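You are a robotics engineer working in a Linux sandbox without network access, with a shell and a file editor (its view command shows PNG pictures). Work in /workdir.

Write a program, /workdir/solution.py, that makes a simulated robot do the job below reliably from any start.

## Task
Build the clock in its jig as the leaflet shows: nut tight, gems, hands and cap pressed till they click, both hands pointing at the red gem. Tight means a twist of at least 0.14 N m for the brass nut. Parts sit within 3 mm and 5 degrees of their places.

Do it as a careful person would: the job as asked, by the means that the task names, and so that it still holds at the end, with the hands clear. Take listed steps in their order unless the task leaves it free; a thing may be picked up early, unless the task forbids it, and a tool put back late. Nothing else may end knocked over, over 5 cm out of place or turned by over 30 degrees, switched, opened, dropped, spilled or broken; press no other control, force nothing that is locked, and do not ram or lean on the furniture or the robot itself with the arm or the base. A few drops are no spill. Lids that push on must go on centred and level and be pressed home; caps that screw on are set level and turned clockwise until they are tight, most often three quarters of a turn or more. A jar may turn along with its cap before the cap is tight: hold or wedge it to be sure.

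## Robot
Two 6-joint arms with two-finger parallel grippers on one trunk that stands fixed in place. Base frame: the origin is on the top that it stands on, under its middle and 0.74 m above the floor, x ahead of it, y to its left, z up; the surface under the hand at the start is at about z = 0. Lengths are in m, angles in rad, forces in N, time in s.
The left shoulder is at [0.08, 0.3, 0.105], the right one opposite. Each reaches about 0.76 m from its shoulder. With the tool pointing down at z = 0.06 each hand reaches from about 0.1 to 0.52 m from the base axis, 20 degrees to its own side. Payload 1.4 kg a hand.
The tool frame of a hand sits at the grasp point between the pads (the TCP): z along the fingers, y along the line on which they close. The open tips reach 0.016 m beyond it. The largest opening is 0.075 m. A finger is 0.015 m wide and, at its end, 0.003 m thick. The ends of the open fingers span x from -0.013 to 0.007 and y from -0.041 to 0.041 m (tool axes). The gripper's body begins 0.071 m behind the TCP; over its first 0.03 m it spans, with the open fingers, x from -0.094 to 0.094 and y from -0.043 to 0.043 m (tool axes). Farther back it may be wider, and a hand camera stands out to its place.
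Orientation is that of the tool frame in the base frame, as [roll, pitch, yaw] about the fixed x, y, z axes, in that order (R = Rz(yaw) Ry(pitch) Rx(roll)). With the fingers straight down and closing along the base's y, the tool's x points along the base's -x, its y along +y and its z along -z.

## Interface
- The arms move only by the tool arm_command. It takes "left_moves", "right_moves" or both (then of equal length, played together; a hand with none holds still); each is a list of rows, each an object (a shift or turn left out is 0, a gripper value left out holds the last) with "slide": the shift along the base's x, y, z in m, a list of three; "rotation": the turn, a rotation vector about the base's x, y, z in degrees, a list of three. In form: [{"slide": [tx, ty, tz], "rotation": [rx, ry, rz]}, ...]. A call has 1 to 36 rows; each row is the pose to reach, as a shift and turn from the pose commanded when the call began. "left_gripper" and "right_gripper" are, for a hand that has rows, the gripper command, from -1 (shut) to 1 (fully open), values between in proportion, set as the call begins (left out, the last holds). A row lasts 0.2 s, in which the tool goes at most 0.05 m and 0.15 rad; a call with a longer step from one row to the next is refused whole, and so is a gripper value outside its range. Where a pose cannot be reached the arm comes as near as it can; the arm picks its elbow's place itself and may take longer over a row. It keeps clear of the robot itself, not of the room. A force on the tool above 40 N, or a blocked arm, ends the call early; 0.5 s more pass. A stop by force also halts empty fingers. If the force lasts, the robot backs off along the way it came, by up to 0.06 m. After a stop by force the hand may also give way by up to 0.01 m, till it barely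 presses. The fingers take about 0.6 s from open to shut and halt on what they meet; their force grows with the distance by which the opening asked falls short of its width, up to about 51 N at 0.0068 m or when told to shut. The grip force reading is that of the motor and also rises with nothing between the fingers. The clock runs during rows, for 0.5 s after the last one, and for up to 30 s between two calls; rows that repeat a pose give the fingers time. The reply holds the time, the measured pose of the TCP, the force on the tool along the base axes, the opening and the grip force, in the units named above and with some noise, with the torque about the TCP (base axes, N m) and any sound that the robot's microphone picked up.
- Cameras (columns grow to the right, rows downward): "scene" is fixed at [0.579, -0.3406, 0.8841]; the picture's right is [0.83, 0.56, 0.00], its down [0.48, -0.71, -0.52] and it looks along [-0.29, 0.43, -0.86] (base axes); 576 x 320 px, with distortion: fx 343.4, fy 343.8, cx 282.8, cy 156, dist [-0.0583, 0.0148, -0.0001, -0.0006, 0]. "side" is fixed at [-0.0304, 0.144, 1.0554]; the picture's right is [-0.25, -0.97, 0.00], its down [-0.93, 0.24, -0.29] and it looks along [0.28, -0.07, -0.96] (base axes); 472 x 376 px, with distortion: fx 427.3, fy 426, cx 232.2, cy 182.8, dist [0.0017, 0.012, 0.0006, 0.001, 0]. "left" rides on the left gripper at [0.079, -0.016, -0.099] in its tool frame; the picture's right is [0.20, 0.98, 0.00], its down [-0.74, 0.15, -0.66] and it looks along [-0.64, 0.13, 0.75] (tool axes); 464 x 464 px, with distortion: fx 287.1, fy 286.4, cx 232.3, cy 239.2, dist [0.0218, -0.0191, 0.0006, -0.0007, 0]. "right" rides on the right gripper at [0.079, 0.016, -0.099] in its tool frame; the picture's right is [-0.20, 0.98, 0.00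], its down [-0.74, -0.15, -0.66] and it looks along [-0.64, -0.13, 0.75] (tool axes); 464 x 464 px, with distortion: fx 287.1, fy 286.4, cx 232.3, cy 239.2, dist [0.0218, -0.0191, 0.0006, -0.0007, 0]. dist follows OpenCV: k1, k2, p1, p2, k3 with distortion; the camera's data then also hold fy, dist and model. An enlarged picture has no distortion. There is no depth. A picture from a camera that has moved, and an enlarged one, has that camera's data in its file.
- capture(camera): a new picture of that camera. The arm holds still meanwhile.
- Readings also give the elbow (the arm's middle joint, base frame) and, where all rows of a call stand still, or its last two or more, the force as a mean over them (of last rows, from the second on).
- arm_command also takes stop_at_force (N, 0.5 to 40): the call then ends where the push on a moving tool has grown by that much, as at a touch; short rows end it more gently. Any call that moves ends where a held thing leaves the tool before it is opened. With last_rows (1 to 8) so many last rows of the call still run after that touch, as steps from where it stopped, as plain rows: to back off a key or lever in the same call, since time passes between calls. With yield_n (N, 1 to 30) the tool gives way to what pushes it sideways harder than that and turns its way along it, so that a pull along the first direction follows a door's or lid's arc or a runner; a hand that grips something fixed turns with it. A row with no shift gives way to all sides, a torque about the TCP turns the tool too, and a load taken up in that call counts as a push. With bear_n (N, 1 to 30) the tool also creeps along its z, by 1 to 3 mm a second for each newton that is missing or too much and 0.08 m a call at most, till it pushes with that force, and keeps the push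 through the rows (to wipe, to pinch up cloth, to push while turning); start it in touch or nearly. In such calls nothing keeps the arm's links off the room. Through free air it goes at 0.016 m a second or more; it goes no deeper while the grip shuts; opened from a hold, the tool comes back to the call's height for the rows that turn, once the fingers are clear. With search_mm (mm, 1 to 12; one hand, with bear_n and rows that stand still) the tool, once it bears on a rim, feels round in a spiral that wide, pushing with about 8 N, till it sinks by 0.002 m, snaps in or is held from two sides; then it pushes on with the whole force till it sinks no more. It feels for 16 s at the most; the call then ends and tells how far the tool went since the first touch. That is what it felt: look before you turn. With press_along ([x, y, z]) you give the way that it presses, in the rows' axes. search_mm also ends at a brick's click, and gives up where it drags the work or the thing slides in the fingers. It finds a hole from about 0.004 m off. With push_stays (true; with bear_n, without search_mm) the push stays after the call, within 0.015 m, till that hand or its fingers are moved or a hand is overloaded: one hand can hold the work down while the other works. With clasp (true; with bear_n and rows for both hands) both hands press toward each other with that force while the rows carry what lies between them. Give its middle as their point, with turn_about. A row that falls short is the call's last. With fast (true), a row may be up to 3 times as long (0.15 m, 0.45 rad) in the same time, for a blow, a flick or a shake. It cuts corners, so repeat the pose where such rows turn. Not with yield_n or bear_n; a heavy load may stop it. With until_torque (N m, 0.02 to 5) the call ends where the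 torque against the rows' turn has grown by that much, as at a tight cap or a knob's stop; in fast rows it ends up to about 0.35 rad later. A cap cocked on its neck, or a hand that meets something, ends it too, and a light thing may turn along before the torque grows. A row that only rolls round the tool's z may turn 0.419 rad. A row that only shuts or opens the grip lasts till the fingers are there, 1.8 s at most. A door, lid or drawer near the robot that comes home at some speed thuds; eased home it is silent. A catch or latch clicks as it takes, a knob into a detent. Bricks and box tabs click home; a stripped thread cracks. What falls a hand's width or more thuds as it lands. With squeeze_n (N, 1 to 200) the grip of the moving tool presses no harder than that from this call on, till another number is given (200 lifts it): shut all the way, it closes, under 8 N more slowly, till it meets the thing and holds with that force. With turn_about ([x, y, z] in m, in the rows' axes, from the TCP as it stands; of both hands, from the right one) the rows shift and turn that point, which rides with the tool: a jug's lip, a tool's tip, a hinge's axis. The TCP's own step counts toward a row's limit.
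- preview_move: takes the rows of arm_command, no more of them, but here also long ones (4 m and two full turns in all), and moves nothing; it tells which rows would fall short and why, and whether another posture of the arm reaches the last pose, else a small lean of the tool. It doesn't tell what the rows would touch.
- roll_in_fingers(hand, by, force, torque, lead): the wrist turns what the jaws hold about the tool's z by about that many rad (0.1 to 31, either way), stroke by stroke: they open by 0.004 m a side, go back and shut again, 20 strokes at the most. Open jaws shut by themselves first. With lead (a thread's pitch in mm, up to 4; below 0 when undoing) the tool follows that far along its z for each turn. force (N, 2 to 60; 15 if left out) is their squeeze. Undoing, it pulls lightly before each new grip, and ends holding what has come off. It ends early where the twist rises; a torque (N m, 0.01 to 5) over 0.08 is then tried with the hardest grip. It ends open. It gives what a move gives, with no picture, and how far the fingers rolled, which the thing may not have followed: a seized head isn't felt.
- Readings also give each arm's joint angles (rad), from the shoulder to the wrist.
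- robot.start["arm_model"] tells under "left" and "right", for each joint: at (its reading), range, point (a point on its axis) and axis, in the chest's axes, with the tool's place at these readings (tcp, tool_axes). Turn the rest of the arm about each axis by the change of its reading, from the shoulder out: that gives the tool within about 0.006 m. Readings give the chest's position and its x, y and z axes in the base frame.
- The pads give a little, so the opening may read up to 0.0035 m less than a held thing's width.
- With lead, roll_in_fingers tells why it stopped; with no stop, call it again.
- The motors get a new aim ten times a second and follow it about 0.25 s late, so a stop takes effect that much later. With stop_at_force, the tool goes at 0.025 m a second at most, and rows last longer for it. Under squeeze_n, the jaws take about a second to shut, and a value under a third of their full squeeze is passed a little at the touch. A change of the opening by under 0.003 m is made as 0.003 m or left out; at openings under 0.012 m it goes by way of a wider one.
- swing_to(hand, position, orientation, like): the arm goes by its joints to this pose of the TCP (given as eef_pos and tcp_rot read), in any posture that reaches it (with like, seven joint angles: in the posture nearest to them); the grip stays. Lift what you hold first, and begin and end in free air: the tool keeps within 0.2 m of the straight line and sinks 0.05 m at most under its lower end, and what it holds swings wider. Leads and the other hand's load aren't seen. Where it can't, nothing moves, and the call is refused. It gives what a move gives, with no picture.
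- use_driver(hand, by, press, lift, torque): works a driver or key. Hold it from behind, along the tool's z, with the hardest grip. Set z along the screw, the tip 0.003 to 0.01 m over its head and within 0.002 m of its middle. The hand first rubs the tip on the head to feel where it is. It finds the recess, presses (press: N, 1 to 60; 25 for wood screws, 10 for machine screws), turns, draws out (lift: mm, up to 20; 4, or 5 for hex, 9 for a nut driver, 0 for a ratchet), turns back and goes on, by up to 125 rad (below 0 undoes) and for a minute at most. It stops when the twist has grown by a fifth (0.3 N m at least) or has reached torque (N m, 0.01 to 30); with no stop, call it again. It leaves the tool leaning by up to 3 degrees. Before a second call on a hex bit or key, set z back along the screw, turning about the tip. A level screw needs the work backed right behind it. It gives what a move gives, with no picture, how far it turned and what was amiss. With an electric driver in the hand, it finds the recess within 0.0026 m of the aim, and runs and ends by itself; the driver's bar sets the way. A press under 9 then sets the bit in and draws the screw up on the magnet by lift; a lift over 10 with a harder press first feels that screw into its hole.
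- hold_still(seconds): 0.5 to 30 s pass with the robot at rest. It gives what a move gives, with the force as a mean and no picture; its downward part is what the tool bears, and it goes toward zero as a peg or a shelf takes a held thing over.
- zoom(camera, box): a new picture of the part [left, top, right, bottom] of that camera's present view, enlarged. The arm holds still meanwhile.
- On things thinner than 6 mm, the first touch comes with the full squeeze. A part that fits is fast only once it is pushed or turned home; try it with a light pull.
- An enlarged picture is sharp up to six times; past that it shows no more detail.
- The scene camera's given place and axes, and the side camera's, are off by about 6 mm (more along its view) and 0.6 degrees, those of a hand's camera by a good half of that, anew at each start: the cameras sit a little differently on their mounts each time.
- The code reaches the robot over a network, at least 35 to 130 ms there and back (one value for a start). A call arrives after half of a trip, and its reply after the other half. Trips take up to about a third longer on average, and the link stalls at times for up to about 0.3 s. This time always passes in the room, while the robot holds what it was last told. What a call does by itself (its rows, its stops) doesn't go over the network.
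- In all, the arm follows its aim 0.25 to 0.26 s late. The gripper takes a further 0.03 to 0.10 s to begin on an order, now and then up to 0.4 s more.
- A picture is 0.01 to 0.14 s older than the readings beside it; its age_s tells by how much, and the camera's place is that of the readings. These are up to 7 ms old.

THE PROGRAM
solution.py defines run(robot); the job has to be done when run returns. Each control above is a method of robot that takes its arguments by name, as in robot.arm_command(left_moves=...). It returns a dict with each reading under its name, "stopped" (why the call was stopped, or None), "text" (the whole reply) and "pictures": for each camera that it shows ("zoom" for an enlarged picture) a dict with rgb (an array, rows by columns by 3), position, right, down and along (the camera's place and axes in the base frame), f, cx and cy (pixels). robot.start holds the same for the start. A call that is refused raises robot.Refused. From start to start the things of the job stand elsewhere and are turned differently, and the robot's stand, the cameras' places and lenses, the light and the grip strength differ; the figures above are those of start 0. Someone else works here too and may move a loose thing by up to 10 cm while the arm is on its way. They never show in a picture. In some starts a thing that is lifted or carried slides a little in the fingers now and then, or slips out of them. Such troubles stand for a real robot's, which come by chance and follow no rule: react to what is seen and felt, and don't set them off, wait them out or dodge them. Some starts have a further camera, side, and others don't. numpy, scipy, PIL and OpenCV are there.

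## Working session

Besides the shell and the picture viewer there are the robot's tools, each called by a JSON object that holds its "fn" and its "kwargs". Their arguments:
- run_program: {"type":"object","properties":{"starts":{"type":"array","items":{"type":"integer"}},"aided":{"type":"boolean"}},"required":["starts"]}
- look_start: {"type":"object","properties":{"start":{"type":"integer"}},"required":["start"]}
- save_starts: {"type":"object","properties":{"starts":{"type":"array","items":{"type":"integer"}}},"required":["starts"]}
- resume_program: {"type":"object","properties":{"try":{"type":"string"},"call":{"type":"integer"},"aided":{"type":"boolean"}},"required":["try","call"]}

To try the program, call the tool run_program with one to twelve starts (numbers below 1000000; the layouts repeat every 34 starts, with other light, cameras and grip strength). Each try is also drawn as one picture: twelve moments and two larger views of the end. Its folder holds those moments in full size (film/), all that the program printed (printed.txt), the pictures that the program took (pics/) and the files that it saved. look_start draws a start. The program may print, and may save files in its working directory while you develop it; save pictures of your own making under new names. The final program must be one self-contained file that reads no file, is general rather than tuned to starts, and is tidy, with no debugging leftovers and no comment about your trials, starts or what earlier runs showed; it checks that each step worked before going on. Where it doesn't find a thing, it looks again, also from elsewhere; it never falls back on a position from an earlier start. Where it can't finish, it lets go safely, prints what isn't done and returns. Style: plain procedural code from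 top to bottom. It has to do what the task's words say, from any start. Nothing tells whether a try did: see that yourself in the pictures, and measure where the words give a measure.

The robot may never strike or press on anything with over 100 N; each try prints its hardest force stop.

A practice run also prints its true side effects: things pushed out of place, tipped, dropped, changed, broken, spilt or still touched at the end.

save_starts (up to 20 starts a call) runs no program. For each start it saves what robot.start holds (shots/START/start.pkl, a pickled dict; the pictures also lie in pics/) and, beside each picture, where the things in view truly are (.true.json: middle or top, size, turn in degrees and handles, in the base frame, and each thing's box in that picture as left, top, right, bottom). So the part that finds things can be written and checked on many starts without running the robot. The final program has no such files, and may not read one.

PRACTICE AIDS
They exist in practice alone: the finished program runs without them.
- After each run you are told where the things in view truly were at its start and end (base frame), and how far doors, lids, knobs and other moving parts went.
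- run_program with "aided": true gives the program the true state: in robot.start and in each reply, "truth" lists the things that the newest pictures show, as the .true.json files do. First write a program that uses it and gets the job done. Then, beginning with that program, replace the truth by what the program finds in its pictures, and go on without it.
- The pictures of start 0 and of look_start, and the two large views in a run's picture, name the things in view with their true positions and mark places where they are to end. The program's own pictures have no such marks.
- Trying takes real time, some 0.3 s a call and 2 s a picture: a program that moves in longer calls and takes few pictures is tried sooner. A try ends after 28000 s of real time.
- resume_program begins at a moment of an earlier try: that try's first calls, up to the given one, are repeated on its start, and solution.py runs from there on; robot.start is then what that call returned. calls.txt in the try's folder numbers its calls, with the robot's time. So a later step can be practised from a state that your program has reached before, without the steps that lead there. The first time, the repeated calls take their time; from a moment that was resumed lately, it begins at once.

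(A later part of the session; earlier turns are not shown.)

```bash
cd /workdir && cp -r src src_035 && for s in 45 47 52 67 102 37 38 41 43 44 49 50; do echo "$s pop: $(grep -c pop runs/035_start$s/log.txt) lines $(wc -l < runs/035_start$s/log.txt) $(tail -1 runs/035_start$s/log.txt | cut -c1-100)"; done; cat lg.sh lf.sh
```

```text
45 pop: 0 lines 560 [884 2989s] CHECKPOINT cap
47 pop: 2 lines 849 [1401 4263s] CHECKPOINT cap
52 pop: 1 lines 659 [1012 3419s] CHECKPOINT cap
67 pop: 0 lines 92 [190 585s] STOPPED the dial could not be set in
102 pop: 0 lines 625 [980 2950s] CHECKPOINT cap
37 pop: 3 lines 763 [1185 3925s] CHECKPOINT cap
38 pop: 1 lines 556 [889 2763s] CHECKPOINT cap
41 pop: 0 lines 843 [978 3112s]   > arm_command {} {'stops so far': '2, the hardest at 41 N'}
43 pop: 0 lines 626 [1363 3991s] STOPPED the steel washer could not be set in
44 pop: 0 lines 603 [865 2951s] CHECKPOINT cap
49 pop: 0 lines 1679 
50 pop: 0 lines 690 [1073 3582s] CHECKPOINT cap
#!/bin/bash
# lg.sh run from to [width]: log lines between two call numbers
awk -v a=$2 -v b=$3 '{n=substr($1,2)+0; if(n>=a&&n<=b) print}' runs/$1/log.txt | sed "s/; the commanded pose is now the measured one//g; s/, 'stopped in row [0-9]* ([a-z]* hand)': '[^']*'//; s/'press_along': \[0, 0, -1\]//; s/, /,/g" | cut -c1-${4:-170}
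#!/bin/bash
# lf.sh run from to: condensed log
./lg.sh $1 $2 $3 ${4:-135} | grep -v -E "preview|host|\] off |settled|rubbed|pressed|relaxed|touched|\] gap |arrived True|lies|placed|snap|things|search.*\[\]$|out of rea" | sed -E 's/ [0-9]+s\]/]/; s/\.[0-9]([ ,)])/\1/g'
```

```bash
cd /workdir && cat src/10_geometry.py src/16_parts.py src/20_arm.py
```

```text
"""Builds the sunflower clock of the leaflet with two arms and the cameras on their hands."""
from types import SimpleNamespace as Record

import cv2
import numpy as np
from scipy.optimize import least_squares
from scipy.spatial import ConvexHull
from scipy.spatial.transform import Rotation

MM = 0.001
DEG = np.pi / 180
UP = np.array([0.0, 0.0, 1.0])
HANDS = ("left", "right")


class Trouble(Exception):
    """A step did not work."""


# ---------------------------------------------------------------- poses (4 x 4 matrices)

def unit(v):
    return v / np.maximum(np.linalg.norm(v, axis=-1, keepdims=True), 1e-12)


def wrap(angle):
    return (angle + np.pi) % (2 * np.pi) - np.pi


def pose(rotation=None, position=(0, 0, 0)):
    T = np.eye(4)
    if rotation is not None:
        T[:3, :3] = rotation
    T[:3, 3] = position
    return T


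def turn(vector):
    return cv2.Rodrigues(np.asarray(vector, float))[0]


def turn_of(rotation):
    return Rotation.from_matrix(rotation).as_rotvec()


def turn_onto(a, b):
    """The smallest rotation that takes direction a to direction b."""
    axis = np.cross(a, b)
    return turn(unit(axis) * np.arctan2(np.linalg.norm(axis), np.dot(a, b)))


def level(position, yaw=0.0):
    return pose(turn(UP * yaw), position)


def yaw_of(T):
    return np.arctan2(T[1, 0], T[0, 0])


def tilt_of(T):
    return np.arccos(np.clip(T[2, 2], -1, 1))


def inverse(T):
    return pose(T[:3, :3].T, -T[:3, :3].T @ T[:3, 3])


def placed(T, points):
    return np.asarray(points, float) @ T[:3, :3].T + T[:3, 3]


def shifted(T, shift):
    return pose(T[:3, :3], T[:3, 3] + shift)


def nudged(T, x):
    """T turned about its own origin by x[:3] and shifted by x[3:], in the outer axes."""
    return pose(turn(x[:3]) @ T[:3, :3], T[:3, 3] + x[3:6])


def difference(A, B):
    """The turn and shift that take B to A."""
    return np.r_[turn_of(A[:3, :3] @ B[:3, :3].T), A[:3, 3] - B[:3, 3]]


def circle(radius, z=0.0, count=24):
    a = np.arange(count) * 2 * np.pi / count
    return np.c_[radius * np.cos(a), radius * np.sin(a), np.full(count, z)]



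def gripper_shape(gap):
    """The two finger tips, the two finger roots and the body, in the tool frame."""
    def section(z, x0, x1, y0, y1):
        return [(x, gap / 2 / MM + y, z) for x in (x0, x1) for y in (y0, y1)]
    knee = section(-11.3, -28, 7, 0.65, 7.7)
    parts = (section(16, -6, 6.5, 0, 3) + knee, knee + section(-58, 7.5, 7.6, 3.9, 27) + section(-35, -53.6, -53, 3.4, 13) + section(-58, -53.6, -53, 3.4, 13))
    return [solid("black", np.array(part) * [1, side, 1]) for part in parts for side in (1, -1)] + [prism(None, oblong(-94, 8, -72, 72), -100, -56)]


def gem_shape(colour):
    return [lathe("brass", (1.3, -4), (2.5, -2), (2.4, 0)), lathe("brass", (7.4, 0), (8, 0.6), (8, 8)),
            lathe(colour, (7.5, 8), (6.5, 10.7), (4, 13.2))]


def hand_shape(colour, bore, *half_blade):
    return [lathe(colour, (7, 0), (7, 8)), prism(colour, [*half_blade, *[(x, -y) for x, y in half_blade]], 1.3, 3.2), spot(None, bore, 8)]


BASE_TOP, TRAY_TOP, BOARD_TOP, POST_TOP, PEDESTAL_TOP = np.array([40, 12, 8, 18, 30]) * MM
GEM_RING, PEG_RADIUS, DIAL_RADIUS = np.array([76, 50, 95]) * MM
TRAY_HOLES = [(x, y, 12) for x in (-40, 0, 40) for y in (-60, -20, 20, 60)]
HALF_POCKET = [(24.5, 27.5), (8, 27.5), (8, 47.7), (-20, 47.7), (-20, 27.5), (-36.6, 27.5)]

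SHAPES = {
    "base": [prism("pine", oblong(-94, 94, -94, 94), 4, 14), prism("oak", oblong(-75, 75, -75, 75, 12), 14, 39.3),
             mark(None, oblong(-75, 75, -75, 75, 12), 40), mark(None, HALF_POCKET + [(x, -y) for x, y in HALF_POCKET[::-1]], 39.5),
             lathe("brass", (2.2, 40), (2.2, 43), (1.2, 44.5), at=(50, 0)),
             *[prism(None, oblong(76, 91.6, -38, 38) @ turn(UP * k * np.pi / 2)[:2, :2], 14, 25) for k in range(4)]],
    "tray": [prism("pine", oblong(-60, 60, -80, 80, 4), 0, 12), *[spot(None, 2.8, z, (x, y)) for x, y, z in TRAY_HOLES]],
    "board": [prism("pine", oblong(-56, 56, -111, 111), 0, 8)],
    "movement": [prism(None, oblong(-36, 24, -27, 27, 2.6), 0, 16), mark("label", oblong(-32.2, -20, -23.1, 23.1), 16.1),
                 lathe("brass", (4, 16), (4, 33), (3, 34)), lathe("steel", (2.5, 34), (2.5, 41.3), (1.8, 42)), lathe("steel", (1.25, 42), (1.25, 54.5))],
    "dial": [lathe(None, (95, 0), (95, 3.8)), mosaic("white", lambda r, a: r < 87.3, 4), mosaic("navy", lambda r, a: r < 64.4, 4),
             mosaic("yellow", lambda r, a: r < 47 + 10.5 * np.abs(np.sin(6 * a)) ** 1.5, 4),
             mosaic("orange", lambda r, a: r < 29.75 + 11.25 * np.abs(np.cos(6 * a)) ** 0.7, 4), mosaic("brown", lambda r, a: r < 19.4, 4)],
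    "rubber washer": [lathe("rubber", (12, 0), (12, 4)), spot(None, 4.6, 4)],
    "steel washer": [lathe(None, (11.1, 0), (11.1, 1.8)), spot("steel", 11.1, 2), spot(None, 4.85, 2)],
    "nut": [lathe("brass", (10.3, 0), (10.9, 0.6), (10.9, 7.4), (10.3, 8)), spot(None, 4.85, 8)],
    "hour hand": hand_shape("black", 3.4, (6, 2.6), (27.7, 5.7), (42.5, 0.1)),
    "minute hand": hand_shape("pale", 1.3, (6, 2.6), (41, 4), (62.5, 0.1)),
    "cap": [lathe("brass", (6.4, 0), (6.4, 8)), spot(None, 6.4, 8), lathe("purple", (5.8, 8), (5, 10.2), (3.1, 12.3))],
    **{colour + " gem": gem_shape(colour) for colour in ("red", "blue", "green", "pink")},
    "gem": gem_shape("jewel"),
    "pedestal": [lathe(None, (46, 0), (46, 30))],
}


# ---------------------------------------------------------------- the arms

ARM_BASE = {"left": np.array([0.06, 0.3, 0.0]), "right": np.array([0.06, -0.3, 0.0])}
SHOULDER_OUT, SHOULDER_UP = 0.02, 0.105
LINKS, FOREARM_RISE = np.array([0.2640, 0.2522, 0.0740]), 1.8110
WRIST_IN_TOOL = np.array([-0.044, 0.0, -0.1663])
FINGERS_DOWN = np.diag([-1.0, 1.0, -1.0])
JOINT_LOW = np.array([-2.5, -1.536, 0.035, -1.536, -1.536, -2.059])
JOINT_HIGH = np.array([2.5, 2.059, 3.054, 1.536, 1.536, 2.059])
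FULL_GAP = 0.075

robot = None
reading = {}
read_pose = {}
arm_error = {hand: np.zeros(12) for hand in HANDS}  # of the six joints, then the turn and shift of the arm's foot
trim = {hand: 0.0 for hand in HANDS}  # how much higher the tool is than that says, where it stands now
opening = {hand: FULL_GAP for hand in HANDS}
sounds = []


def partner(hand):
    return HANDS[1 - HANDS.index(hand)]


def forward(q):
    """The tool's pose from the arm's foot. q: bearing, shoulder, elbow, wrist pitch, swing, roll."""
    rises = np.array([np.pi / 2 - q[1], FOREARM_RISE - q[1] - q[2], np.pi / 2 - q[1] - q[2] - q[3]])
    out, up = SHOULDER_OUT + LINKS @ np.cos(rises), SHOULDER_UP + LINKS @ np.sin(rises)
    R = turn(UP * q[0]) @ turn([0, q[1] + q[2] + q[3] - np.pi, 0]) @ turn([q[4], 0, 0]) @ turn(UP * q[5]) @ FINGERS_DOWN
    return pose(R, [out * np.cos(q[0]), out * np.sin(q[0]), up] - R @ WRIST_IN_TOOL)


def backward(T):
    """The joint angles for a pose from the arm's foot, and the room left before the elbow is nearly straight."""
    upper, fore, link = LINKS
    wrist = placed(T, WRIST_IN_TOOL)
    bearing = np.arctan2(wrist[1], wrist[0])
    R = turn(-UP * bearing) @ T[:3, :3] @ FINGERS_DOWN
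    pitch, swing, roll = np.arctan2(R[0, 2], R[2, 2]), -np.arcsin(np.clip(R[1, 2], -1, 1)), np.arctan2(R[1, 0], R[1, 1])
    out = np.hypot(wrist[0], wrist[1]) - SHOULDER_OUT + link * np.sin(pitch)
    up = wrist[2] - SHOULDER_UP + link * np.cos(pitch)
    span = np.hypot(out, up)
    at_shoulder = np.arccos(np.clip((upper ** 2 + span ** 2 - fore ** 2) / (2 * upper * span), -1, 1))
    at_wrist = np.arccos(np.clip((fore ** 2 + span ** 2 - upper ** 2) / (2 * fore * span), -1, 1))
    shoulder = np.pi / 2 - np.arctan2(up, out) - at_shoulder
    elbow = FOREARM_RISE - np.pi / 2 + at_shoulder + at_wrist
    stretch = at_shoulder + at_wrist - 0.3 - 10 * max(span - upper - fore, 0)
    return np.array([bearing, shoulder, elbow, pitch + np.pi - shoulder - elbow, swing, roll]), stretch


def foot_of(hand, error):
    return nudged(pose(None, ARM_BASE[hand]), error[6:])


def pose_at(hand, q):
    """Where the tool truly is when the motors stand at q."""
    return shifted(foot_of(hand, arm_error[hand]) @ forward(q + arm_error[hand][:6]), trim[hand] * UP)


def joints_for(hand, T):
    """The motor angles that put the tool at T, and the room left to their limits (below 0: out of reach)."""
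    q, stretch = backward(inverse(foot_of(hand, arm_error[hand])) @ shifted(T, -trim[hand] * UP))
    q -= arm_error[hand][:6]
    return q, min(np.min(q - JOINT_LOW), np.min(JOINT_HIGH - q), stretch)


def motor_angles(hand, read):
    return backward(shifted(read, -ARM_BASE[hand]))[0]


def as_read(hand, T):
    return shifted(forward(joints_for(hand, T)[0]), ARM_BASE[hand])


def take_readings(reply):
    reading.update({key: value for key, value in reply.items() if key.startswith(HANDS)})
    for hand in HANDS:
        if hand + "_eef_pos" in reply:
            read_pose[hand] = pose(Rotation.from_euler("xyz", reply[hand + "_tcp_rot"]).as_matrix(), reply[hand + "_eef_pos"])


def tool(hand):
    return pose_at(hand, motor_angles(hand, read_pose[hand]))


def hand_turn(heading, lean=0.0, side=0.0):
    """Fingers down with the camera looking along heading, then leaned ahead and aside."""
    return turn(UP * heading) @ turn([side, 0, 0]) @ turn([0, -lean, 0]) @ FINGERS_DOWN


def call(control, **arguments):
    try:
        reply = getattr(robot, control)(**arguments)
    except robot.Refused as refusal:
        raise Trouble(f"{control} was refused: {refusal}")
    take_readings(reply)
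    sounds.append(str(reply.get("heard")))
    return reply


def as_rows(steps):
    return [{"rotation": (np.asarray(s[:3]) / DEG).tolist(), "slide": np.asarray(s[3:], float).tolist()} for s in steps]


def command(hand, steps, gap=None, **options):
    """One arm_command. Each step is a turn and a shift from the present pose."""
    if gap is not None:
        opening[hand] = gap
        options[hand + "_gripper"] = float(np.clip(2 * gap / FULL_GAP - 1, -1, 1))
    reply = call("arm_command", **{hand + "_moves": as_rows(steps)}, **options)
    if reply["stopped"] and not options.keys() & {"bear_n", "until_torque", "stop_at_force"}:
        raise Trouble(reply["stopped"])
    return reply


def between(A, B, stride, twist):
    """Poses on the straight way from A to B, A left out."""
    d = difference(B, A)
    count = int(np.ceil(max(np.linalg.norm(d[3:]) / stride, np.linalg.norm(d[:3]) / twist, 1)))
    return [nudged(A, d * (i + 1) / count) for i in range(count)]


def follow(hand, poses, stride=0.04, rest=2, **options):
    """Takes the tool through these true poses."""
    way = [read_pose[hand]]
    for T in poses:
        way += between(way[-1], as_read(hand, T), stride, 0.38 if options.get("fast") else 0.13)
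    way += way[-1:] * rest
    for first in range(0, len(way) - 1, 36):
        reply = command(hand, [difference(T, way[first]) for T in way[first + 1:first + 37]], **options)
        if reply["stopped"]:
            break
    return reply
```

```bash
cd /workdir && cat src/30_vision.py src/35_table.py | head -420
```

```text
# ---------------------------------------------------------------- pictures

# Hue and its spread in degrees; saturation where it starts, is full, and ends; brightness from and to (the table's is 1).
COLOURS = {
    "red": (358, 18, 0.30, 0.60, 2, 0.15, 9), "pink": (345, 25, 0.12, 0.32, 0.8, 0.25, 9),
    "blue": (228, 32, 0.12, 0.42, 2, 0.12, 9), "green": (120, 52, 0.15, 0.42, 2, 0.1, 9),
    "purple": (295, 40, 0.12, 0.38, 2, 0.12, 9), "jewel": (230, 146, 0.12, 0.40, 2, 0.12, 9), "label": (108, 16, 0.30, 0.55, 2, 0.35, 9),
    "rubber": (5, 11, 0.45, 0.70, 2, 0.3, 9), "brass": (40, 14, 0.22, 0.82, 2, 0.15, 9),
    "steel": (0, 999, -1, 0, 0.27, 0.3, 9), "black": (0, 999, -1, 0, 0.4, 0, 0.55), "white": (0, 999, -1, 0, 0.22, 0.85, 9),
    "pine": (35, 10, 0.18, 0.32, 0.55, 0.4, 9), "oak": (29, 8, 0.40, 0.56, 0.78, 0.25, 9),
    "navy": (228, 25, 0.15, 0.40, 2, 0.1, 1.3), "yellow": (56, 14, 0.22, 0.50, 2, 0.4, 9),
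    "orange": (29, 13, 0.30, 0.58, 2, 0.6, 9), "brown": (20, 13, 0.30, 0.55, 2, 0.1, 1.0),
}

mount_given = {}
mount_error = {hand: np.zeros(6) for hand in HANDS}
table_colour = {}


def camera_pose(picture):
    axes = np.array([picture["right"], picture["down"], picture["along"]], float).T
    return pose(Rotation.from_matrix(axes).as_matrix(), picture["position"])


def mount(hand):
    return nudged(np.eye(4), mount_error[hand]) @ mount_given[hand]


def view_of(camera, picture):
    view = Record(camera=camera, raw=picture["rgb"].astype(np.float32), given=camera_pose(picture),
                  K=np.array([[picture["f"], 0, picture["cx"]], [0, picture.get("fy", picture["f"]), picture["cy"]], [0, 0, 1]]),
                  dist=np.array(picture.get("dist", np.zeros(5)), float), gap=reading.get(camera + "_finger_gap"))
    return refreshed(view)


def refreshed(view):
    """Applies what is known by now of the arm, the camera's mount and its colour cast."""
    view.rgb = view.raw / table_colour.get(view.camera, np.float32(130))
    view.T, view.gripper = view.given, []
    if view.camera in HANDS:
        view.q = motor_angles(view.camera, view.given @ inverse(mount_given[view.camera]))
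        view.tool = pose_at(view.camera, view.q)
        view.T = view.tool @ mount(view.camera)
        view.gripper = gripper_shape(view.gap)
    view.eye = view.T[:3, 3]
    return view


def project(view, points):
    local = (np.asarray(points, float) - view.eye) @ view.T[:3, :3]
    flat = local[..., :2] / np.maximum(local[..., 2:], 1e-3)
    x, y = flat[..., 0], flat[..., 1]
    k1, k2, p1, p2 = view.dist[:4]
    r2 = np.minimum(x * x + y * y, 2.0)
    grow = 1 + k1 * r2 + k2 * r2 * r2
    bent = np.stack([x * grow + 2 * p1 * x * y + p2 * (r2 + 2 * x * x), y * grow + 2 * p2 * x * y + p1 * (r2 + 2 * y * y)], -1)
    return bent * view.K.diagonal()[:2] + view.K[:2, 2]


def on_plane(view, pixels, z):
    flat = cv2.undistortPoints(np.asarray(pixels, float).reshape(-1, 1, 2), view.K, view.dist).reshape(-1, 2)
    rays = np.c_[flat, np.ones(len(flat))] @ view.T[:3, :3].T
    return view.eye + rays * ((z - view.eye[2]) / np.minimum(rays[:, 2:], -1e-3))


def pixel_size(view, point):
    return max((point - view.eye) @ view.T[:3, 2], 0.02) / view.K[0, 0]


def sample(view, pixels):
    pixels = pixels.astype(np.float32)
    return cv2.remap(view.rgb, pixels[..., 0], pixels[..., 1], cv2.INTER_LINEAR, borderMode=cv2.BORDER_REPLICATE)


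def standing_out(tone, window):
    """From 0 to 1: how far each pixel rises over its surroundings in the window."""
    tone = tone.astype(np.float32)
    return np.clip((tone - cv2.morphologyEx(tone, cv2.MORPH_OPEN, np.ones(window, np.uint8)) - 0.08) / 0.25, 0, 1)


def likeness(rgb, colour, window=(1, 99)):
    """From 0 to 1: how well each pixel has this colour. Pale and black also have to stand out within the window."""
    if colour == "pale":
        return standing_out(np.log(rgb.min(-1) + 0.05), window)
    hue, spread, faint, full, vivid, dark, bright = COLOURS[colour]
    h, s, v = np.moveaxis(cv2.cvtColor(np.ascontiguousarray(rgb, np.float32), cv2.COLOR_RGB2HSV), -1, 0)
    v = np.log(np.maximum(v, 0.01))
    margins = [(spread - np.abs((h - hue + 180) % 360 - 180)) / 6, (s - faint) / (full - faint) - 0.5, (vivid - s) / 0.12,
               (v - float(np.log(dark + 0.002))) / 0.5, (float(np.log(bright)) - v) / 0.5]
    return np.clip(np.min(margins, axis=0) + 0.5, 0, 1) * (standing_out(-v, window) if colour == "black" else 1)


def contrast(rgb, colour):
    """From 0 to 1: how much paler, or else darker, each pixel is than those right round it. Soft shadows don't count."""
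    tone = np.log(rgb.min(-1) + 0.05) if colour == "pale" else -np.log(rgb.max(-1) + 0.05)
    return np.clip(0.5 + (tone - cv2.GaussianBlur(tone, (0, 0), 4)) / 0.15, 0, 1)


def blocked(eye, points, solids, margin=0.0, reach=1.0):
    """Which of the lines of sight from the eye to the points meet one of the solids."""
    hit = np.zeros(len(points), bool)
    for piece in solids:
        if piece.planes is not None:
            rate = (points - eye) @ piece.planes[:, :3].T + 1e-15
            crossing = (margin - piece.planes[:, 3] - piece.planes[:, :3] @ eye) / rate
            hit |= np.where(rate < 0, crossing, 0).max(1) < np.minimum(np.where(rate > 0, crossing, 9).min(1), reach)
    return hit


def in_sight(view, points, margin=0.7 * MM):
    pixels = project(view, points)
    seen = np.all((pixels > 2) & (pixels < np.array(view.rgb.shape[1::-1]) - 3), axis=1)
    if view.gripper:
        back = inverse(view.tool)
        seen[seen] = ~blocked(placed(back, view.eye), placed(back, points[seen]), view.gripper, margin)
    return seen


# ---------------------------------------------------------------- fitting a shape to a picture

def outline_of(view, shape, T, count=300):
    """Points on the edges of the shape that face the camera, with their outward normals in the picture and colours."""
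    eye = placed(inverse(T), view.eye)
    loops = []
    for piece in shape:
        corners = piece.points
        if piece.planes is not None:
            corners = corners[cv2.convexHull(project(view, placed(T, corners)).astype(np.float32), clockwise=True, returnPoints=False)[:, 0]]
        elif eye[2] < corners[0, 2]:
            continue
        corners = np.r_[corners, corners[:1]]
        loops.append((piece, corners, np.r_[0, np.cumsum(np.linalg.norm(np.diff(corners, axis=0), axis=1))]))
    spacing = max(sum(way[-1] for _, _, way in loops) / count, 1.5 * pixel_size(view, T[:3, 3]))
    points, normals, colours = [], [], []
    for piece, corners, way in loops:
        at = np.arange(min(spacing, way[-1]) / 2, way[-1], spacing)
        here, ahead = (np.stack([np.interp(s, way, c) for c in corners.T], 1) for s in (at, at + 0.01 * MM))
        others = [other for other in shape if other is not piece]
        free = ~blocked(eye, here, others, -0.1 * MM)
        if piece.colour:
            free &= ~blocked(eye, here, [other for other in others if other.colour == piece.colour and piece.planes is not None], 0.1 * MM, 9)
        along = unit(project(view, placed(T, ahead[free])) - project(view, placed(T, here[free])))
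        points.append(placed(T, here[free]))
        normals.append(along[:, ::-1] * [-1, 1])
        colours += [piece.colour or ""] * free.sum()
    return np.concatenate(points), np.concatenate(normals), np.array(colours)


def grid(reach, step):
    """Shifts within reach along each axis."""
    axes = [np.arange(-np.floor(r / step + 0.01), np.floor(r / step + 0.01) + 1) * step for r in reach]
    return np.stack(np.meshgrid(*axes), -1).reshape(-1, 3)


def open_pixels(view):
    """1 where the picture shows something other than the gripper."""
    mask = np.ones(view.rgb.shape[:2], np.uint8)
    for piece in view.gripper:
        cv2.fillConvexPoly(mask, cv2.convexHull(project(view, placed(view.tool, piece.points)).round().astype(np.int32)), 0)
    return cv2.erode(mask, np.ones((5, 5), np.uint8))


def match(view, shape, starts, shifts, step, count=120, rate=likeness):
    """Tries each start with each shift. For each start: how well the colours fill the outline, and the best pose."""
    width = max(0.7 * step / pixel_size(view, starts[0][:3, 3]), 1.0)
    visible = open_pixels(view).astype(np.float32)
    maps = {colour: cv2.GaussianBlur(rate(view.rgb, colour), (0, 0), 0.5 * width) for colour in {piece.colour for piece in shape} - {None}}
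    found = []
    for T in starts:
        points, normals, colours = outline_of(view, shape, T, count)
        total, seen = 0.0, 0.0
        for colour in set(colours) - {""}:
            pixels = project(view, points[colours == colour] + shifts[:, None]).astype(np.float32)
            across = (normals[colours == colour] * width).astype(np.float32)
            inner, outer, shown = (cv2.remap(image, at, None, cv2.INTER_LINEAR) for image, at in
                                   ((maps[colour], pixels - across), (maps[colour], pixels + across), (visible, pixels)))
            total, seen = total + np.sum((inner - outer) * shown, axis=1), seen + shown.sum(1)
        score = total / np.maximum(seen, 0.6 * np.sum(colours != ""))
        found.append((score.max(), shifted(T, shifts[score.argmax()])))
    return sorted(found, key=lambda entry: -entry[0])


def seek_edges(view, pixels, normals, colours, reach):
    """How far along each normal the picture's edge lies, within reach, and from 0 to 1 how clear it is."""
    step = max(reach / 8, 0.5)
    half, side = max(int(round(0.9 / step)), 1), 6
    offsets = np.arange(-int(reach / step) - 1 - side, int(reach / step) + 2 + side) * step
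    lines = pixels[:, None] + normals[:, None] * offsets[:, None]
    rgb = np.mean([sample(view, lines + k * step * normals[:, None, ::-1] * [-1, 1]) for k in (-1, 0, 1)], axis=0)
    tone = np.log(rgb + 0.12)
    tone -= 0.6 * tone.mean(-1, keepdims=True)
    score = np.linalg.norm(np.roll(tone, half, 1) - np.roll(tone, -half, 1), axis=-1)[:, side:-side]
    weight = np.full(score.shape, 0.7)
    for colour in set(colours) - {""}:
        like = likeness(rgb[colours == colour], colour)
        fall = np.mean([np.roll(like, k, 1) - np.roll(like, -k, 1) for k in range(half, side + 1)], axis=0)[:, side:-side]
        weight[colours == colour] = np.clip(0.15 + 1.7 * fall, 0.02, 1)
    offsets, rows = offsets[side:-side], np.arange(len(score))
    peaks = (score[:, 1:-1] >= score[:, :-2]) & (score[:, 1:-1] >= score[:, 2:])
    strength = (score / (score + 0.08) * weight)[:, 1:-1] * peaks
    best = np.argmax(strength * np.exp(-0.7 * (offsets[1:-1] / reach) ** 2), axis=1)
    before, peak, after = (score[rows, best + i] for i in range(3))
    fraction = np.clip(0.5 * (after - before) / (2 * peak - before - after + 1e-9), -0.5, 0.5)
    return offsets[best + 1] + fraction * step, np.clip(1.6 * strength[rows, best], 0, 1)


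def fit(views, shape, start, slack, reach, axes=np.eye(3), count=300, expected=None, size_doubt=0.0):
    """Moves the shape from start till its edges lie on those in the views.

    slack: how far (rad and m, about and along the axes) it may lie from the expected pose, or else from start.
    reach: how far edges are sought at first. The result's quality runs from 0 to 1.
    """
    prior = np.eye(8)  # the last two unknowns are how much blur swells all outlines, and how much larger the thing looks than it is
    prior[:6, :6] = np.kron(np.eye(2), axes.T) / np.asarray(slack)[:, None]
    T = start
    for scale in (1, 1, 0.6, 0.4, 0.25, 0.15, 0.1, 0.1):
        rows, misses, weights, spans = [], [], [], []
        for view in views:
            points, normals, colours = outline_of(view, shape, T, count)
            seen = in_sight(view, points)
            if seen.sum() < 8:
                continue
            points, normals, colours = points[seen], normals[seen], colours[seen]
            pixels = project(view, points)
            size = pixel_size(view, T[:3, 3])
            span = max(scale * reach / size, 1.5, 0.6 * MM / size)
            miss, clear = seek_edges(view, pixels, normals, colours, span)
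            slope = np.stack([np.sum((project(view, points + 1e-5 * e) - pixels) * normals, 1) for e in np.eye(3)], 1) / 1e-5
            noise = max(0.7, 0.12 * MM / size)
            arms = points - T[:3, 3]
            swell = np.full(len(slope), max(0.2, 0.1 * MM / size))
            rows.append(np.c_[np.cross(arms, slope), slope, swell, size_doubt * np.sum(arms * slope, axis=1)] / noise)
            misses.append(miss / noise)
            weights.append(clear)
            spans.append(np.full(len(miss), span / noise))
        if not rows:
            return Record(T=start, quality=0.0, knowledge=np.zeros((6, 6)))
        rows, misses, weights, spans = (np.concatenate(part) for part in (rows, misses, weights, spans))
        move, pull = np.zeros(8), prior.T @ prior @ np.r_[difference(start if expected is None else expected, T), 0, 0]
        for _ in range(4):
            trust = weights / (1 + ((misses - rows @ move) / (0.35 * spans)) ** 2)
            knowledge = rows.T @ (rows * trust[:, None])
            move = np.linalg.solve(knowledge + prior.T @ prior, rows.T @ (trust * misses) + pull)
        T = nudged(T, move)
    return Record(T=T, quality=float(np.mean(trust)), knowledge=knowledge[:6, :6])


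# ---------------------------------------------------------------- calibration

fixes = []


def find_fingers(views):
    """Sets the camera's place on its hand by where the finger tips show."""
    shifts = []
    for view in views:
        tips, T, bare = view.gripper[:2], view.tool, Record(**{**vars(view), "gripper": []})
        start = match(bare, tips, [T], grid([0.010, 0.010, 0.020], 2 * MM) @ view.T[:3, :3].T, 2 * MM)[0][1]
        found = fit([bare], tips, start, [1e-4] * 3 + [0.01] * 3, 2.5 * MM)
        if found.quality > 0.45:
            shifts.append((inverse(found.T) @ T)[:3, 3])
    if not shifts:
        raise Trouble(f"the {views[0].camera} camera does not show the fingers")
    mount_error[views[0].camera][3:] += np.median(shifts, axis=0)


def add_fix(view, thing, found):
    """Keeps where a view showed a thing that lies level at a known height."""
    spread = [0.2 * DEG] * 3 + [1 * MM + 0.003 * np.linalg.norm(found.T[:3, 3] - view.eye)] * 3
    covariance = 6 * np.linalg.inv(found.knowledge + np.eye(6)) + np.diag(spread) ** 2
    fixes.append(Record(hand=view.camera, q=view.q, thing=thing,
                        seen=inverse(view.T) @ found.T, weight=np.linalg.inv(np.linalg.cholesky(covariance))))


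def calibrate():
    """Finds the errors of the arms and the tilts of their cameras with which all fixes agree, and where the things then lie."""
    seen = list({id(fix.thing): fix.thing for fix in fixes}.values())
    index = {id(thing): 30 + 3 * i for i, thing in enumerate(seen)}
    likely = np.tile(np.r_[[2.5 * DEG] * 6, [0.8 * DEG] * 2, 0.1 * DEG, [4 * MM] * 3, [0.3 * DEG] * 3], 2)

    def place(x, thing):
        i = index[id(thing)]
        return level([x[i], x[i + 1], thing.T[2, 3]], x[i + 2])

    def misses(x):
        errors = {hand: x[15 * i:15 * i + 15] for i, hand in enumerate(HANDS)}
        feet = {hand: foot_of(hand, errors[hand][:12]) for hand in HANDS}
        mounts = {hand: pose(turn(errors[hand][12:]), mount_error[hand][3:]) @ mount_given[hand] for hand in HANDS}
        shown = np.array([feet[fix.hand] @ forward(fix.q + errors[fix.hand][:6]) @ mounts[fix.hand] @ fix.seen for fix in fixes])
        meant = np.array([place(x, fix.thing) for fix in fixes])
        apart = np.c_[turn_of(shown[:, :3, :3] @ meant[:, :3, :3].transpose(0, 2, 1)), (shown - meant)[:, :3, 3]]
        return np.concatenate([x[:30] / likely] + [fix.weight @ d for fix, d in zip(fixes, apart)])

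    if not fixes:
        return
    x = np.concatenate([np.r_[arm_error[hand], mount_error[hand][:3]] for hand in HANDS] + [[*thing.T[:2, 3], yaw_of(thing.T)] for thing in seen])
    for loss in ("soft_l1", "cauchy"):
        x = least_squares(misses, x, loss=loss, f_scale=2.0, x_scale=0.01, max_nfev=15, ftol=1e-4).x
    for i, hand in enumerate(HANDS):
        arm_error[hand], mount_error[hand][:3] = x[15 * i:15 * i + 12], x[15 * i + 12:15 * i + 15]
    for thing in seen:
        thing.T = place(x, thing)
    return misses(x)[30:].reshape(-1, 6)


# ---------------------------------------------------------------- what lies on the table, as a map of heights

MAP_CORNER, MAP_CELLS = np.array([-0.2, -0.9]), (1100, 1800)
POSTS = [(-32, 81), (-32, 31), (-32, -19), (-32, -69), (28, 86), (28, -14)]
ROBOT_FEET = [lathe(None, (52, 0), (52, 30)), lathe(None, (35, 0), (35, 400)),
              *[piece for y in (300, -300) for piece in (prism(None, oblong(20, 100, y - 102, y + 102), 0, 5), lathe(None, (48, 0), (48, 400), at=(60, y)))]]
# What stands with a thing without being part of its shape. The leaflet leans behind the jig, the lantern kit stands to its right.
AROUND = {
    "base": [prism(None, oblong(-12, 12, -117, 117), 0, 3), *[lathe(None, (5, 3), (5, 6), at=(0, y)) for y in (-107, 107)],
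             *[prism(None, oblong(195 + 0.3 * z, 400, -190, 290), 0, z + 10) for z in range(0, 300, 10)],
             prism(None, oblong(-80, 400, -900, -437), 0, 18), prism(None, oblong(-70, 400, -900, -451), 0, 135), prism(None, oblong(110, 400, -900, -451), 0, 175)],
    "board": [lathe(None, (6, 8), (6, 18), at=at) for at in POSTS],
}

things = []


def all_of(kind):
    return [thing for thing in things if thing.kind == kind]


def loose(*kinds):
    return [thing for thing in things if thing.kind in kinds and not thing.fixed]


def all_but(thing):
    return [rest for rest in things if rest is not thing]


def the(kind):
    if not all_of(kind):
        raise Trouble(f"the {kind} was not found")
    return all_of(kind)[0]


def note(kind, T):
    things.append(Record(kind=kind, T=T, fixed=False, laid=0))
    return things[-1]


def forget(thing):
    things[:] = all_but(thing)


def cells(points):
    return np.clip(np.round((np.asarray(points)[..., :2] - MAP_CORNER) / MM), 0, np.array(MAP_CELLS) - 1).astype(np.int32)


def height_map(among, widen=0.0):
    """The greatest height over each square mm, with every outline widened."""
    bodies = [piece.points for piece in ROBOT_FEET] + [
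        placed(thing.T, piece.points) for thing in among for piece in SHAPES[thing.kind] + AROUND.get(thing.kind, []) if piece.planes is not None]
    heights = np.zeros(MAP_CELLS, np.float32)
    for points in sorted(bodies, key=lambda points: points[:, 2].max()):
        outline = cv2.convexHull(cells(points)[:, ::-1].copy())
        cv2.fillConvexPoly(heights, outline, points[:, 2].max())
        if widen:
            cv2.polylines(heights, [outline], True, points[:, 2].max(), int(2 * widen / MM))
    return heights


def height_at(heights, points):
    at = cells(points)
    return heights[at[..., 0], at[..., 1]]
```

```bash
cd /workdir && wc -l src/*; cat src/37_moving.py src/40_survey.py
```

```text
    90 src/10_geometry.py
    40 src/15_shapes.py
    46 src/16_parts.py
   137 src/20_arm.py
   305 src/30_vision.py
    66 src/35_table.py
   142 src/37_moving.py
   110 src/40_survey.py
   230 src/45_small.py
    86 src/50_search.py
   170 src/60_plan.py
   250 src/70_handle.py
   305 src/72_install.py
   176 src/75_dial.py
    55 src/80_nut.py
    69 src/90_job.py
  2277 total


# ---------------------------------------------------------------- moving clear of things

SHOULDER = np.eye(6)[1]
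LIFTS = (0, 0.06, 0.12, 0.2, 0.3, 0.45)
lenses = {}


def corners_of(kind):
    return np.concatenate([piece.points for piece in SHAPES[kind]])


def gripper_points(gap):
    """Points on the finger ends and on the rest of the gripper, in the tool frame."""
    half = gap / 2 / MM
    ends = [(x, side * (half + y), z) for z, heel, thick in ((16, -6, 3), (9, -11.6, 4.2), (2, -17.3, 5.4), (-11.3, -28, 7.7))
            for x in np.linspace(heel, 6.5, 4) for y in (0, thick) for side in (1, -1)]
    rest = [(x, side * (half + y), z) for x, y, z in ((-53, 13, -35), (-23, 15, -35), (7, 17, -35), (7, 27, -58), (-23, 20, -58), (-53, 13, -58), (-94, 4, -62))
            for side in (1, -1)]
    rest += [(-96, y, -55) for y in (-43, -25, 0, 25, 43)]
    rest += [(x, side * y, z) for x, y in ((-94, 25), (-70, 43), (-44, 43), (-18, 43), (8, 43), (45, 20)) for side in (1, 0, -1) for z in (-71, -86, -101)]
    rest += [(x, y, z) for x in (78, 95, 112) for y in (-33, 0, 33) for z in (-98, -115, -132)]
    rest += [(x, y, z) for x in (-82, -63, -44, -25, -6) for y in (-40, 0, 40) for z in (-120, -140, -160, -180, -200)]
    return np.array(ends) * MM, np.array(rest) * MM


def clearance(heights, points):
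    return np.min(points[..., 2] - height_at(heights, points))


def room_around(among, margin=10 * MM):
    return Record(fine=height_map(among, 1.5 * MM), wide=height_map(among, margin))


def fits(room, T, gap):
    ends, rest = gripper_points(gap)
    return clearance(room.fine, placed(T, ends)) > 0.3 * MM and clearance(room.wide, placed(T, rest)) > 4 * MM


def joint_way(hand, corners, step=0.09):
    way = []
    for a, b in zip(corners, corners[1:]):
        count = int(np.ceil(np.abs(b - a).max() / step))
        way += [pose_at(hand, a + (b - a) * (i + 1) / count) for i in range(count)]
        way += way[-1:]
    return way


def travel(hand, T, held=None):
    """Goes to T by the joints, lifted at the shoulder as far as it takes to pass over everything."""
    trim[hand] = 0.0
    first, last = joints_for(hand, tool(hand))[0], joints_for(hand, T)[0]
    points = np.concatenate(gripper_points(opening[hand]) + ((placed(held.inside, corners_of(held.thing.kind)),) if held else ()))
    heights = height_map([thing for thing in things if not held or thing is not held.thing], 15 * MM)
    best = (-np.inf, None)
    for up, down in sorted(((a, b) for a in LIFTS for b in LIFTS), key=sum):
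        corners = [first, first - up * SHOULDER, last - down * SHOULDER, last]
        clear = min(clearance(heights, placed(step, points)) for step in [pose_at(hand, corners[1])] + joint_way(hand, corners[1:3], 0.04))
        best = max(best, (clear, corners), key=lambda entry: entry[0])
        if clear > 15 * MM:
            break
    follow(hand, joint_way(hand, best[1]) or [T])
    if np.linalg.norm((tool(hand) - T)[:3, 3]) > 0.035:
        raise Trouble(f"the {hand} hand does not get to its aim")


def from_foot(T):
    """The way to the fingers from the middle of the zone that the robot keeps free round its nearer foot."""
    return placed(T, [0, 0, -0.02]) - [0, np.sign(T[1, 3]) * 0.3, 0]


def is_allowed(hand, T):
    """Asks whether the robot would let the hand come to T, where that is near its body."""
    if T[0, 3] > 0.22:
        return True
    first, last = joints_for(hand, tool(hand))[0], joints_for(hand, shifted(T, -3 * MM * unit(from_foot(T))))[0]
    way = joint_way(hand, [first, first - 0.3 * SHOULDER, last - 0.3 * SHOULDER, last], 0.3)
    rows = as_rows([difference(as_read(hand, step), read_pose[hand]) for step in way])
    return "body" not in call("preview_move", **{hand + "_moves": rows})["text"]


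def settle(hand, T, aside, height):
    """Takes up what the soft joints leave undone. Every move scatters a little, so it asks less with each try."""
    for moves in range(10):
        miss = difference(T, tool(hand))
        if np.linalg.norm(miss / [3 * DEG, 3 * DEG, 3 * DEG, aside, aside, height]) < 1.1 ** moves:
            return True
        if moves > 2 and np.linalg.norm(miss[3:]) > 12 * MM:
            raise Trouble(f"the {hand} hand does not get to its aim")
        follow(hand, [T], 0.01)
        if np.linalg.norm(reading[hand + "_contact_force"]) > 20:
            raise Trouble(f"something is in the way of the {hand} hand")
    return False


def rise(hand, height):
    """Goes straight up, as far as the arm can."""
    while height > 0 and joints_for(hand, shifted(tool(hand), height * UP))[1] < -0.1:
        height -= 5 * MM
    follow(hand, [shifted(tool(hand), height * UP)], 0.012)


def park(hand):
    q = np.array([90 * DEG if hand == "left" else -90 * DEG, 0.15, 1.45, 1.35, 0, 0])
    if np.abs(joints_for(hand, tool(hand))[0] - q).max() > 0.2:
        travel(hand, pose_at(hand, q))


def bearing_of(hand, point):
    return np.arctan2(*(point - ARM_BASE[hand])[1::-1])


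def viewpoint(hand, point, room, distance=0.22, aside=0.0):
    """A tool pose from which the hand's camera sees the point clear of the fingers, or None."""
    poses = []
    for lean in np.arange(-10, 61, 10) * DEG:
        for heading in np.arange(-100, 101, 20) * DEG:
            for away in np.array([1, 0.85, 1.2, 1.4]) * distance:
                R = hand_turn(bearing_of(hand, point) + heading, lean)
                T = pose(R, point - R @ placed(mount(hand), away * unit(np.array([0, -0.4, 1]))))
                poses.append((abs(heading - aside) + 1.5 * abs(lean) + 2 * abs(away / distance - 1), T))
    for _, T in sorted(poses, key=lambda entry: entry[0]):
        if joints_for(hand, T)[1] > 0.06 and np.linalg.norm(from_foot(T)) > 0.2 and fits(room, shifted(T, -0.02 * UP), FULL_GAP):
            return T
    return None


def take(hand, box=None):
    picture = call("capture", camera=hand)["pictures"][hand] if box is None else call("zoom", camera=hand, box=box)["pictures"]["zoom"]
    read_pose[hand] = camera_pose(picture) @ inverse(mount_given[hand])
    return view_of(hand, picture)


def close_up(hand, point, radius):
    """An enlarged picture of what lies within radius of the point."""
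    lens, size = lenses[hand], lenses[hand].size
    lens.T = tool(hand) @ mount(hand)
    lens.eye = lens.T[:3, 3]
    half = int(np.clip(radius / pixel_size(lens, point), size.min() / 12, size.min() / 2))
    middle = np.clip(project(lens, point), half, size - half).astype(int)
    return take(hand, [int(edge) for edge in (*(middle - half), *(middle + half))])


# ---------------------------------------------------------------- finding the large things

# Colour by which it is first spotted, height of that colour, height of its foot, turns to try in degrees.
LARGE = {
    "dial": ("yellow", 0.034, PEDESTAL_TOP, range(0, 30, 6)),
    "base": ("oak", BASE_TOP, 0.0, range(-18, 19, 6)),
    "tray": ("pine", TRAY_TOP, 0.0, range(-90, 90, 9)),
    "board": ("pine", BOARD_TOP, 0.0, range(-45, 46, 6)),
}
ROUGH, LEVEL = [6 * DEG] * 3 + [0.03] * 3, [1 * DEG, 1 * DEG, 6 * DEG, 0.01, 0.01, 4 * MM]


def learn_colour_cast(views):
    """Takes the grey of the table as white."""
    pixels = np.concatenate([view.raw[:len(view.raw) // (3 if view.gripper else 1):3, ::3].reshape(-1, 3) for view in views])
    pixels = pixels[pixels.max(1) > np.percentile(pixels.max(1), 30)] + 1
    grey = np.median(pixels[np.ptp(pixels, axis=1) < 0.25 * pixels.max(1)], axis=0)
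    for _ in range(2):
        grey = np.median(pixels[np.ptp(np.log(pixels / grey), axis=1) < 0.1], axis=0)
    table_colour[views[0].camera] = grey.astype(np.float32)


def patches(view, colour, z, least, most, sureness=0.6):
    """The middles of the patches of this colour that show between least and most square mm if they lie at height z."""
    mask = (likeness(view.rgb, colour, (25, 25)) > sureness) * open_pixels(view)
    _, _, stats, middles = cv2.connectedComponentsWithStats(mask)
    keep = np.nonzero(stats[1:, 4] > 3)[0] + 1
    points = on_plane(view, middles[keep], z) if len(keep) else []
    return [p for p, count in zip(points, stats[keep, 4]) if least < count * (pixel_size(view, p) / MM) ** 2 < most
            and -0.03 < p[0] < 0.6 and np.linalg.norm(p - view.eye) < (0.65 if view.gripper else 1.5)]


def share_in_sight(view, shape, T):
    return np.mean(in_sight(view, outline_of(view, shape, T, 100)[0]))


def twelve_o_clock(view, T):
    """The dial's pose with x toward its white triangle, or None where that doesn't show."""
    turns = [T @ level((0, 0, 0), hour * np.pi / 6) for hour in range(12)]
    spots = np.array([placed(t, [[56 * MM, 0, 4 * MM]])[0] for t in turns])
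    white = sample(view, project(view, spots)[None])[0].min(1) * in_sight(view, spots)
    best, second = np.argsort(-white)[:2]
    return turns[best] if white[best] > max(0.7, 1.7 * white[second]) else None


def fit_large(view, kind, starts, slack, reach):
    found = max((fit([view], SHAPES[kind], T, slack, reach) for T in starts), key=lambda f: f.quality)
    return found if found.quality > (0.4 if kind == "dial" else 0.5) and share_in_sight(view, SHAPES[kind], found.T) > 0.55 else None


def refind(view, kind, T, slack, reach):
    """Looks for the thing within reach of T."""
    if (T[:3, 3] - view.eye) @ view.T[:3, 2] < 0.05 or share_in_sight(view, SHAPES[kind], T) < 0.45:
        return None
    if reach < 10 * MM:
        return fit_large(view, kind, [T], slack, reach)
    starts = [T @ level([0, 0, z * slack[5]], a * DEG) for z in (-0.7, 0, 0.7) for a in (-7, 0, 7)]
    ranked = match(view, SHAPES[kind], starts, grid([reach, reach, 0], reach / 6), reach / 6)
    return fit_large(view, kind, [T for _, T in ranked[:3]], slack, reach / 2.5)


def spot_large(view, kind, slack, taken):
    """Looks for the thing anywhere in the view where the map of heights is not taken."""
    colour, top, foot, turns = LARGE[kind]
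    results = []
    for seed in patches(view, colour, top, 900, 50000):
        if height_at(taken, seed) == 0:
            starts = [level([*seed[:2], foot], a * DEG) for a in turns]
            score, best = match(view, SHAPES[kind], starts, grid([0.07, 0.07, 0], 0.01), 0.01, 80)[0]
            results.append(score > 0.15 and height_at(taken, best[:3, 3]) == 0 and refind(view, kind, best, slack, 0.03))
    found = max(filter(None, results), key=lambda f: f.quality, default=None)
    if found and kind == "dial":
        T = twelve_o_clock(view, found.T)
        found = None if T is None else fit_large(view, kind, [T], slack, 2 * MM)
    return found


def flat_at(T, z):
    return level([*T[:2, 3], z], yaw_of(T))


def find_large(views, kind, slack):
    """Notes the thing where most of the views show it."""
    taken = height_map(things)
    sightings = [(view, found) for view in views if (found := spot_large(view, kind, slack, taken))]
    groups = [[(view, other) for view, other in sightings if np.linalg.norm((found.T - other.T)[:2, 3]) < 2 * slack[3]
               and abs(wrap(yaw_of(found.T) - yaw_of(other.T))) < 15 * DEG] for _, found in sightings]
    if groups:
        group = max(groups, key=lambda group: sum(found.quality ** 3 for _, found in group))
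        thing = note(kind, flat_at(max(group, key=lambda entry: entry[1].quality)[1].T, LARGE[kind][2]))
        for view, found in group:
            add_fix(view, thing, found)
        calibrate()


def take_bearings(views, reaches):
    """Calibrates the arms on the large things in these views."""
    for reach in reaches:
        fixes.clear()
        for view in map(refreshed, views):
            for thing in things:
                slack = [2 * DEG] * 3 + [0.01] * 3 if reach < 10 * MM else [4 * DEG] * 3 + [0.02] * 3
                found = thing.kind in LARGE and refind(view, thing.kind, thing.T, slack, reach)
                if found:
                    add_fix(view, thing, found)
        calibrate()
    for view in views:
        refreshed(view)
```

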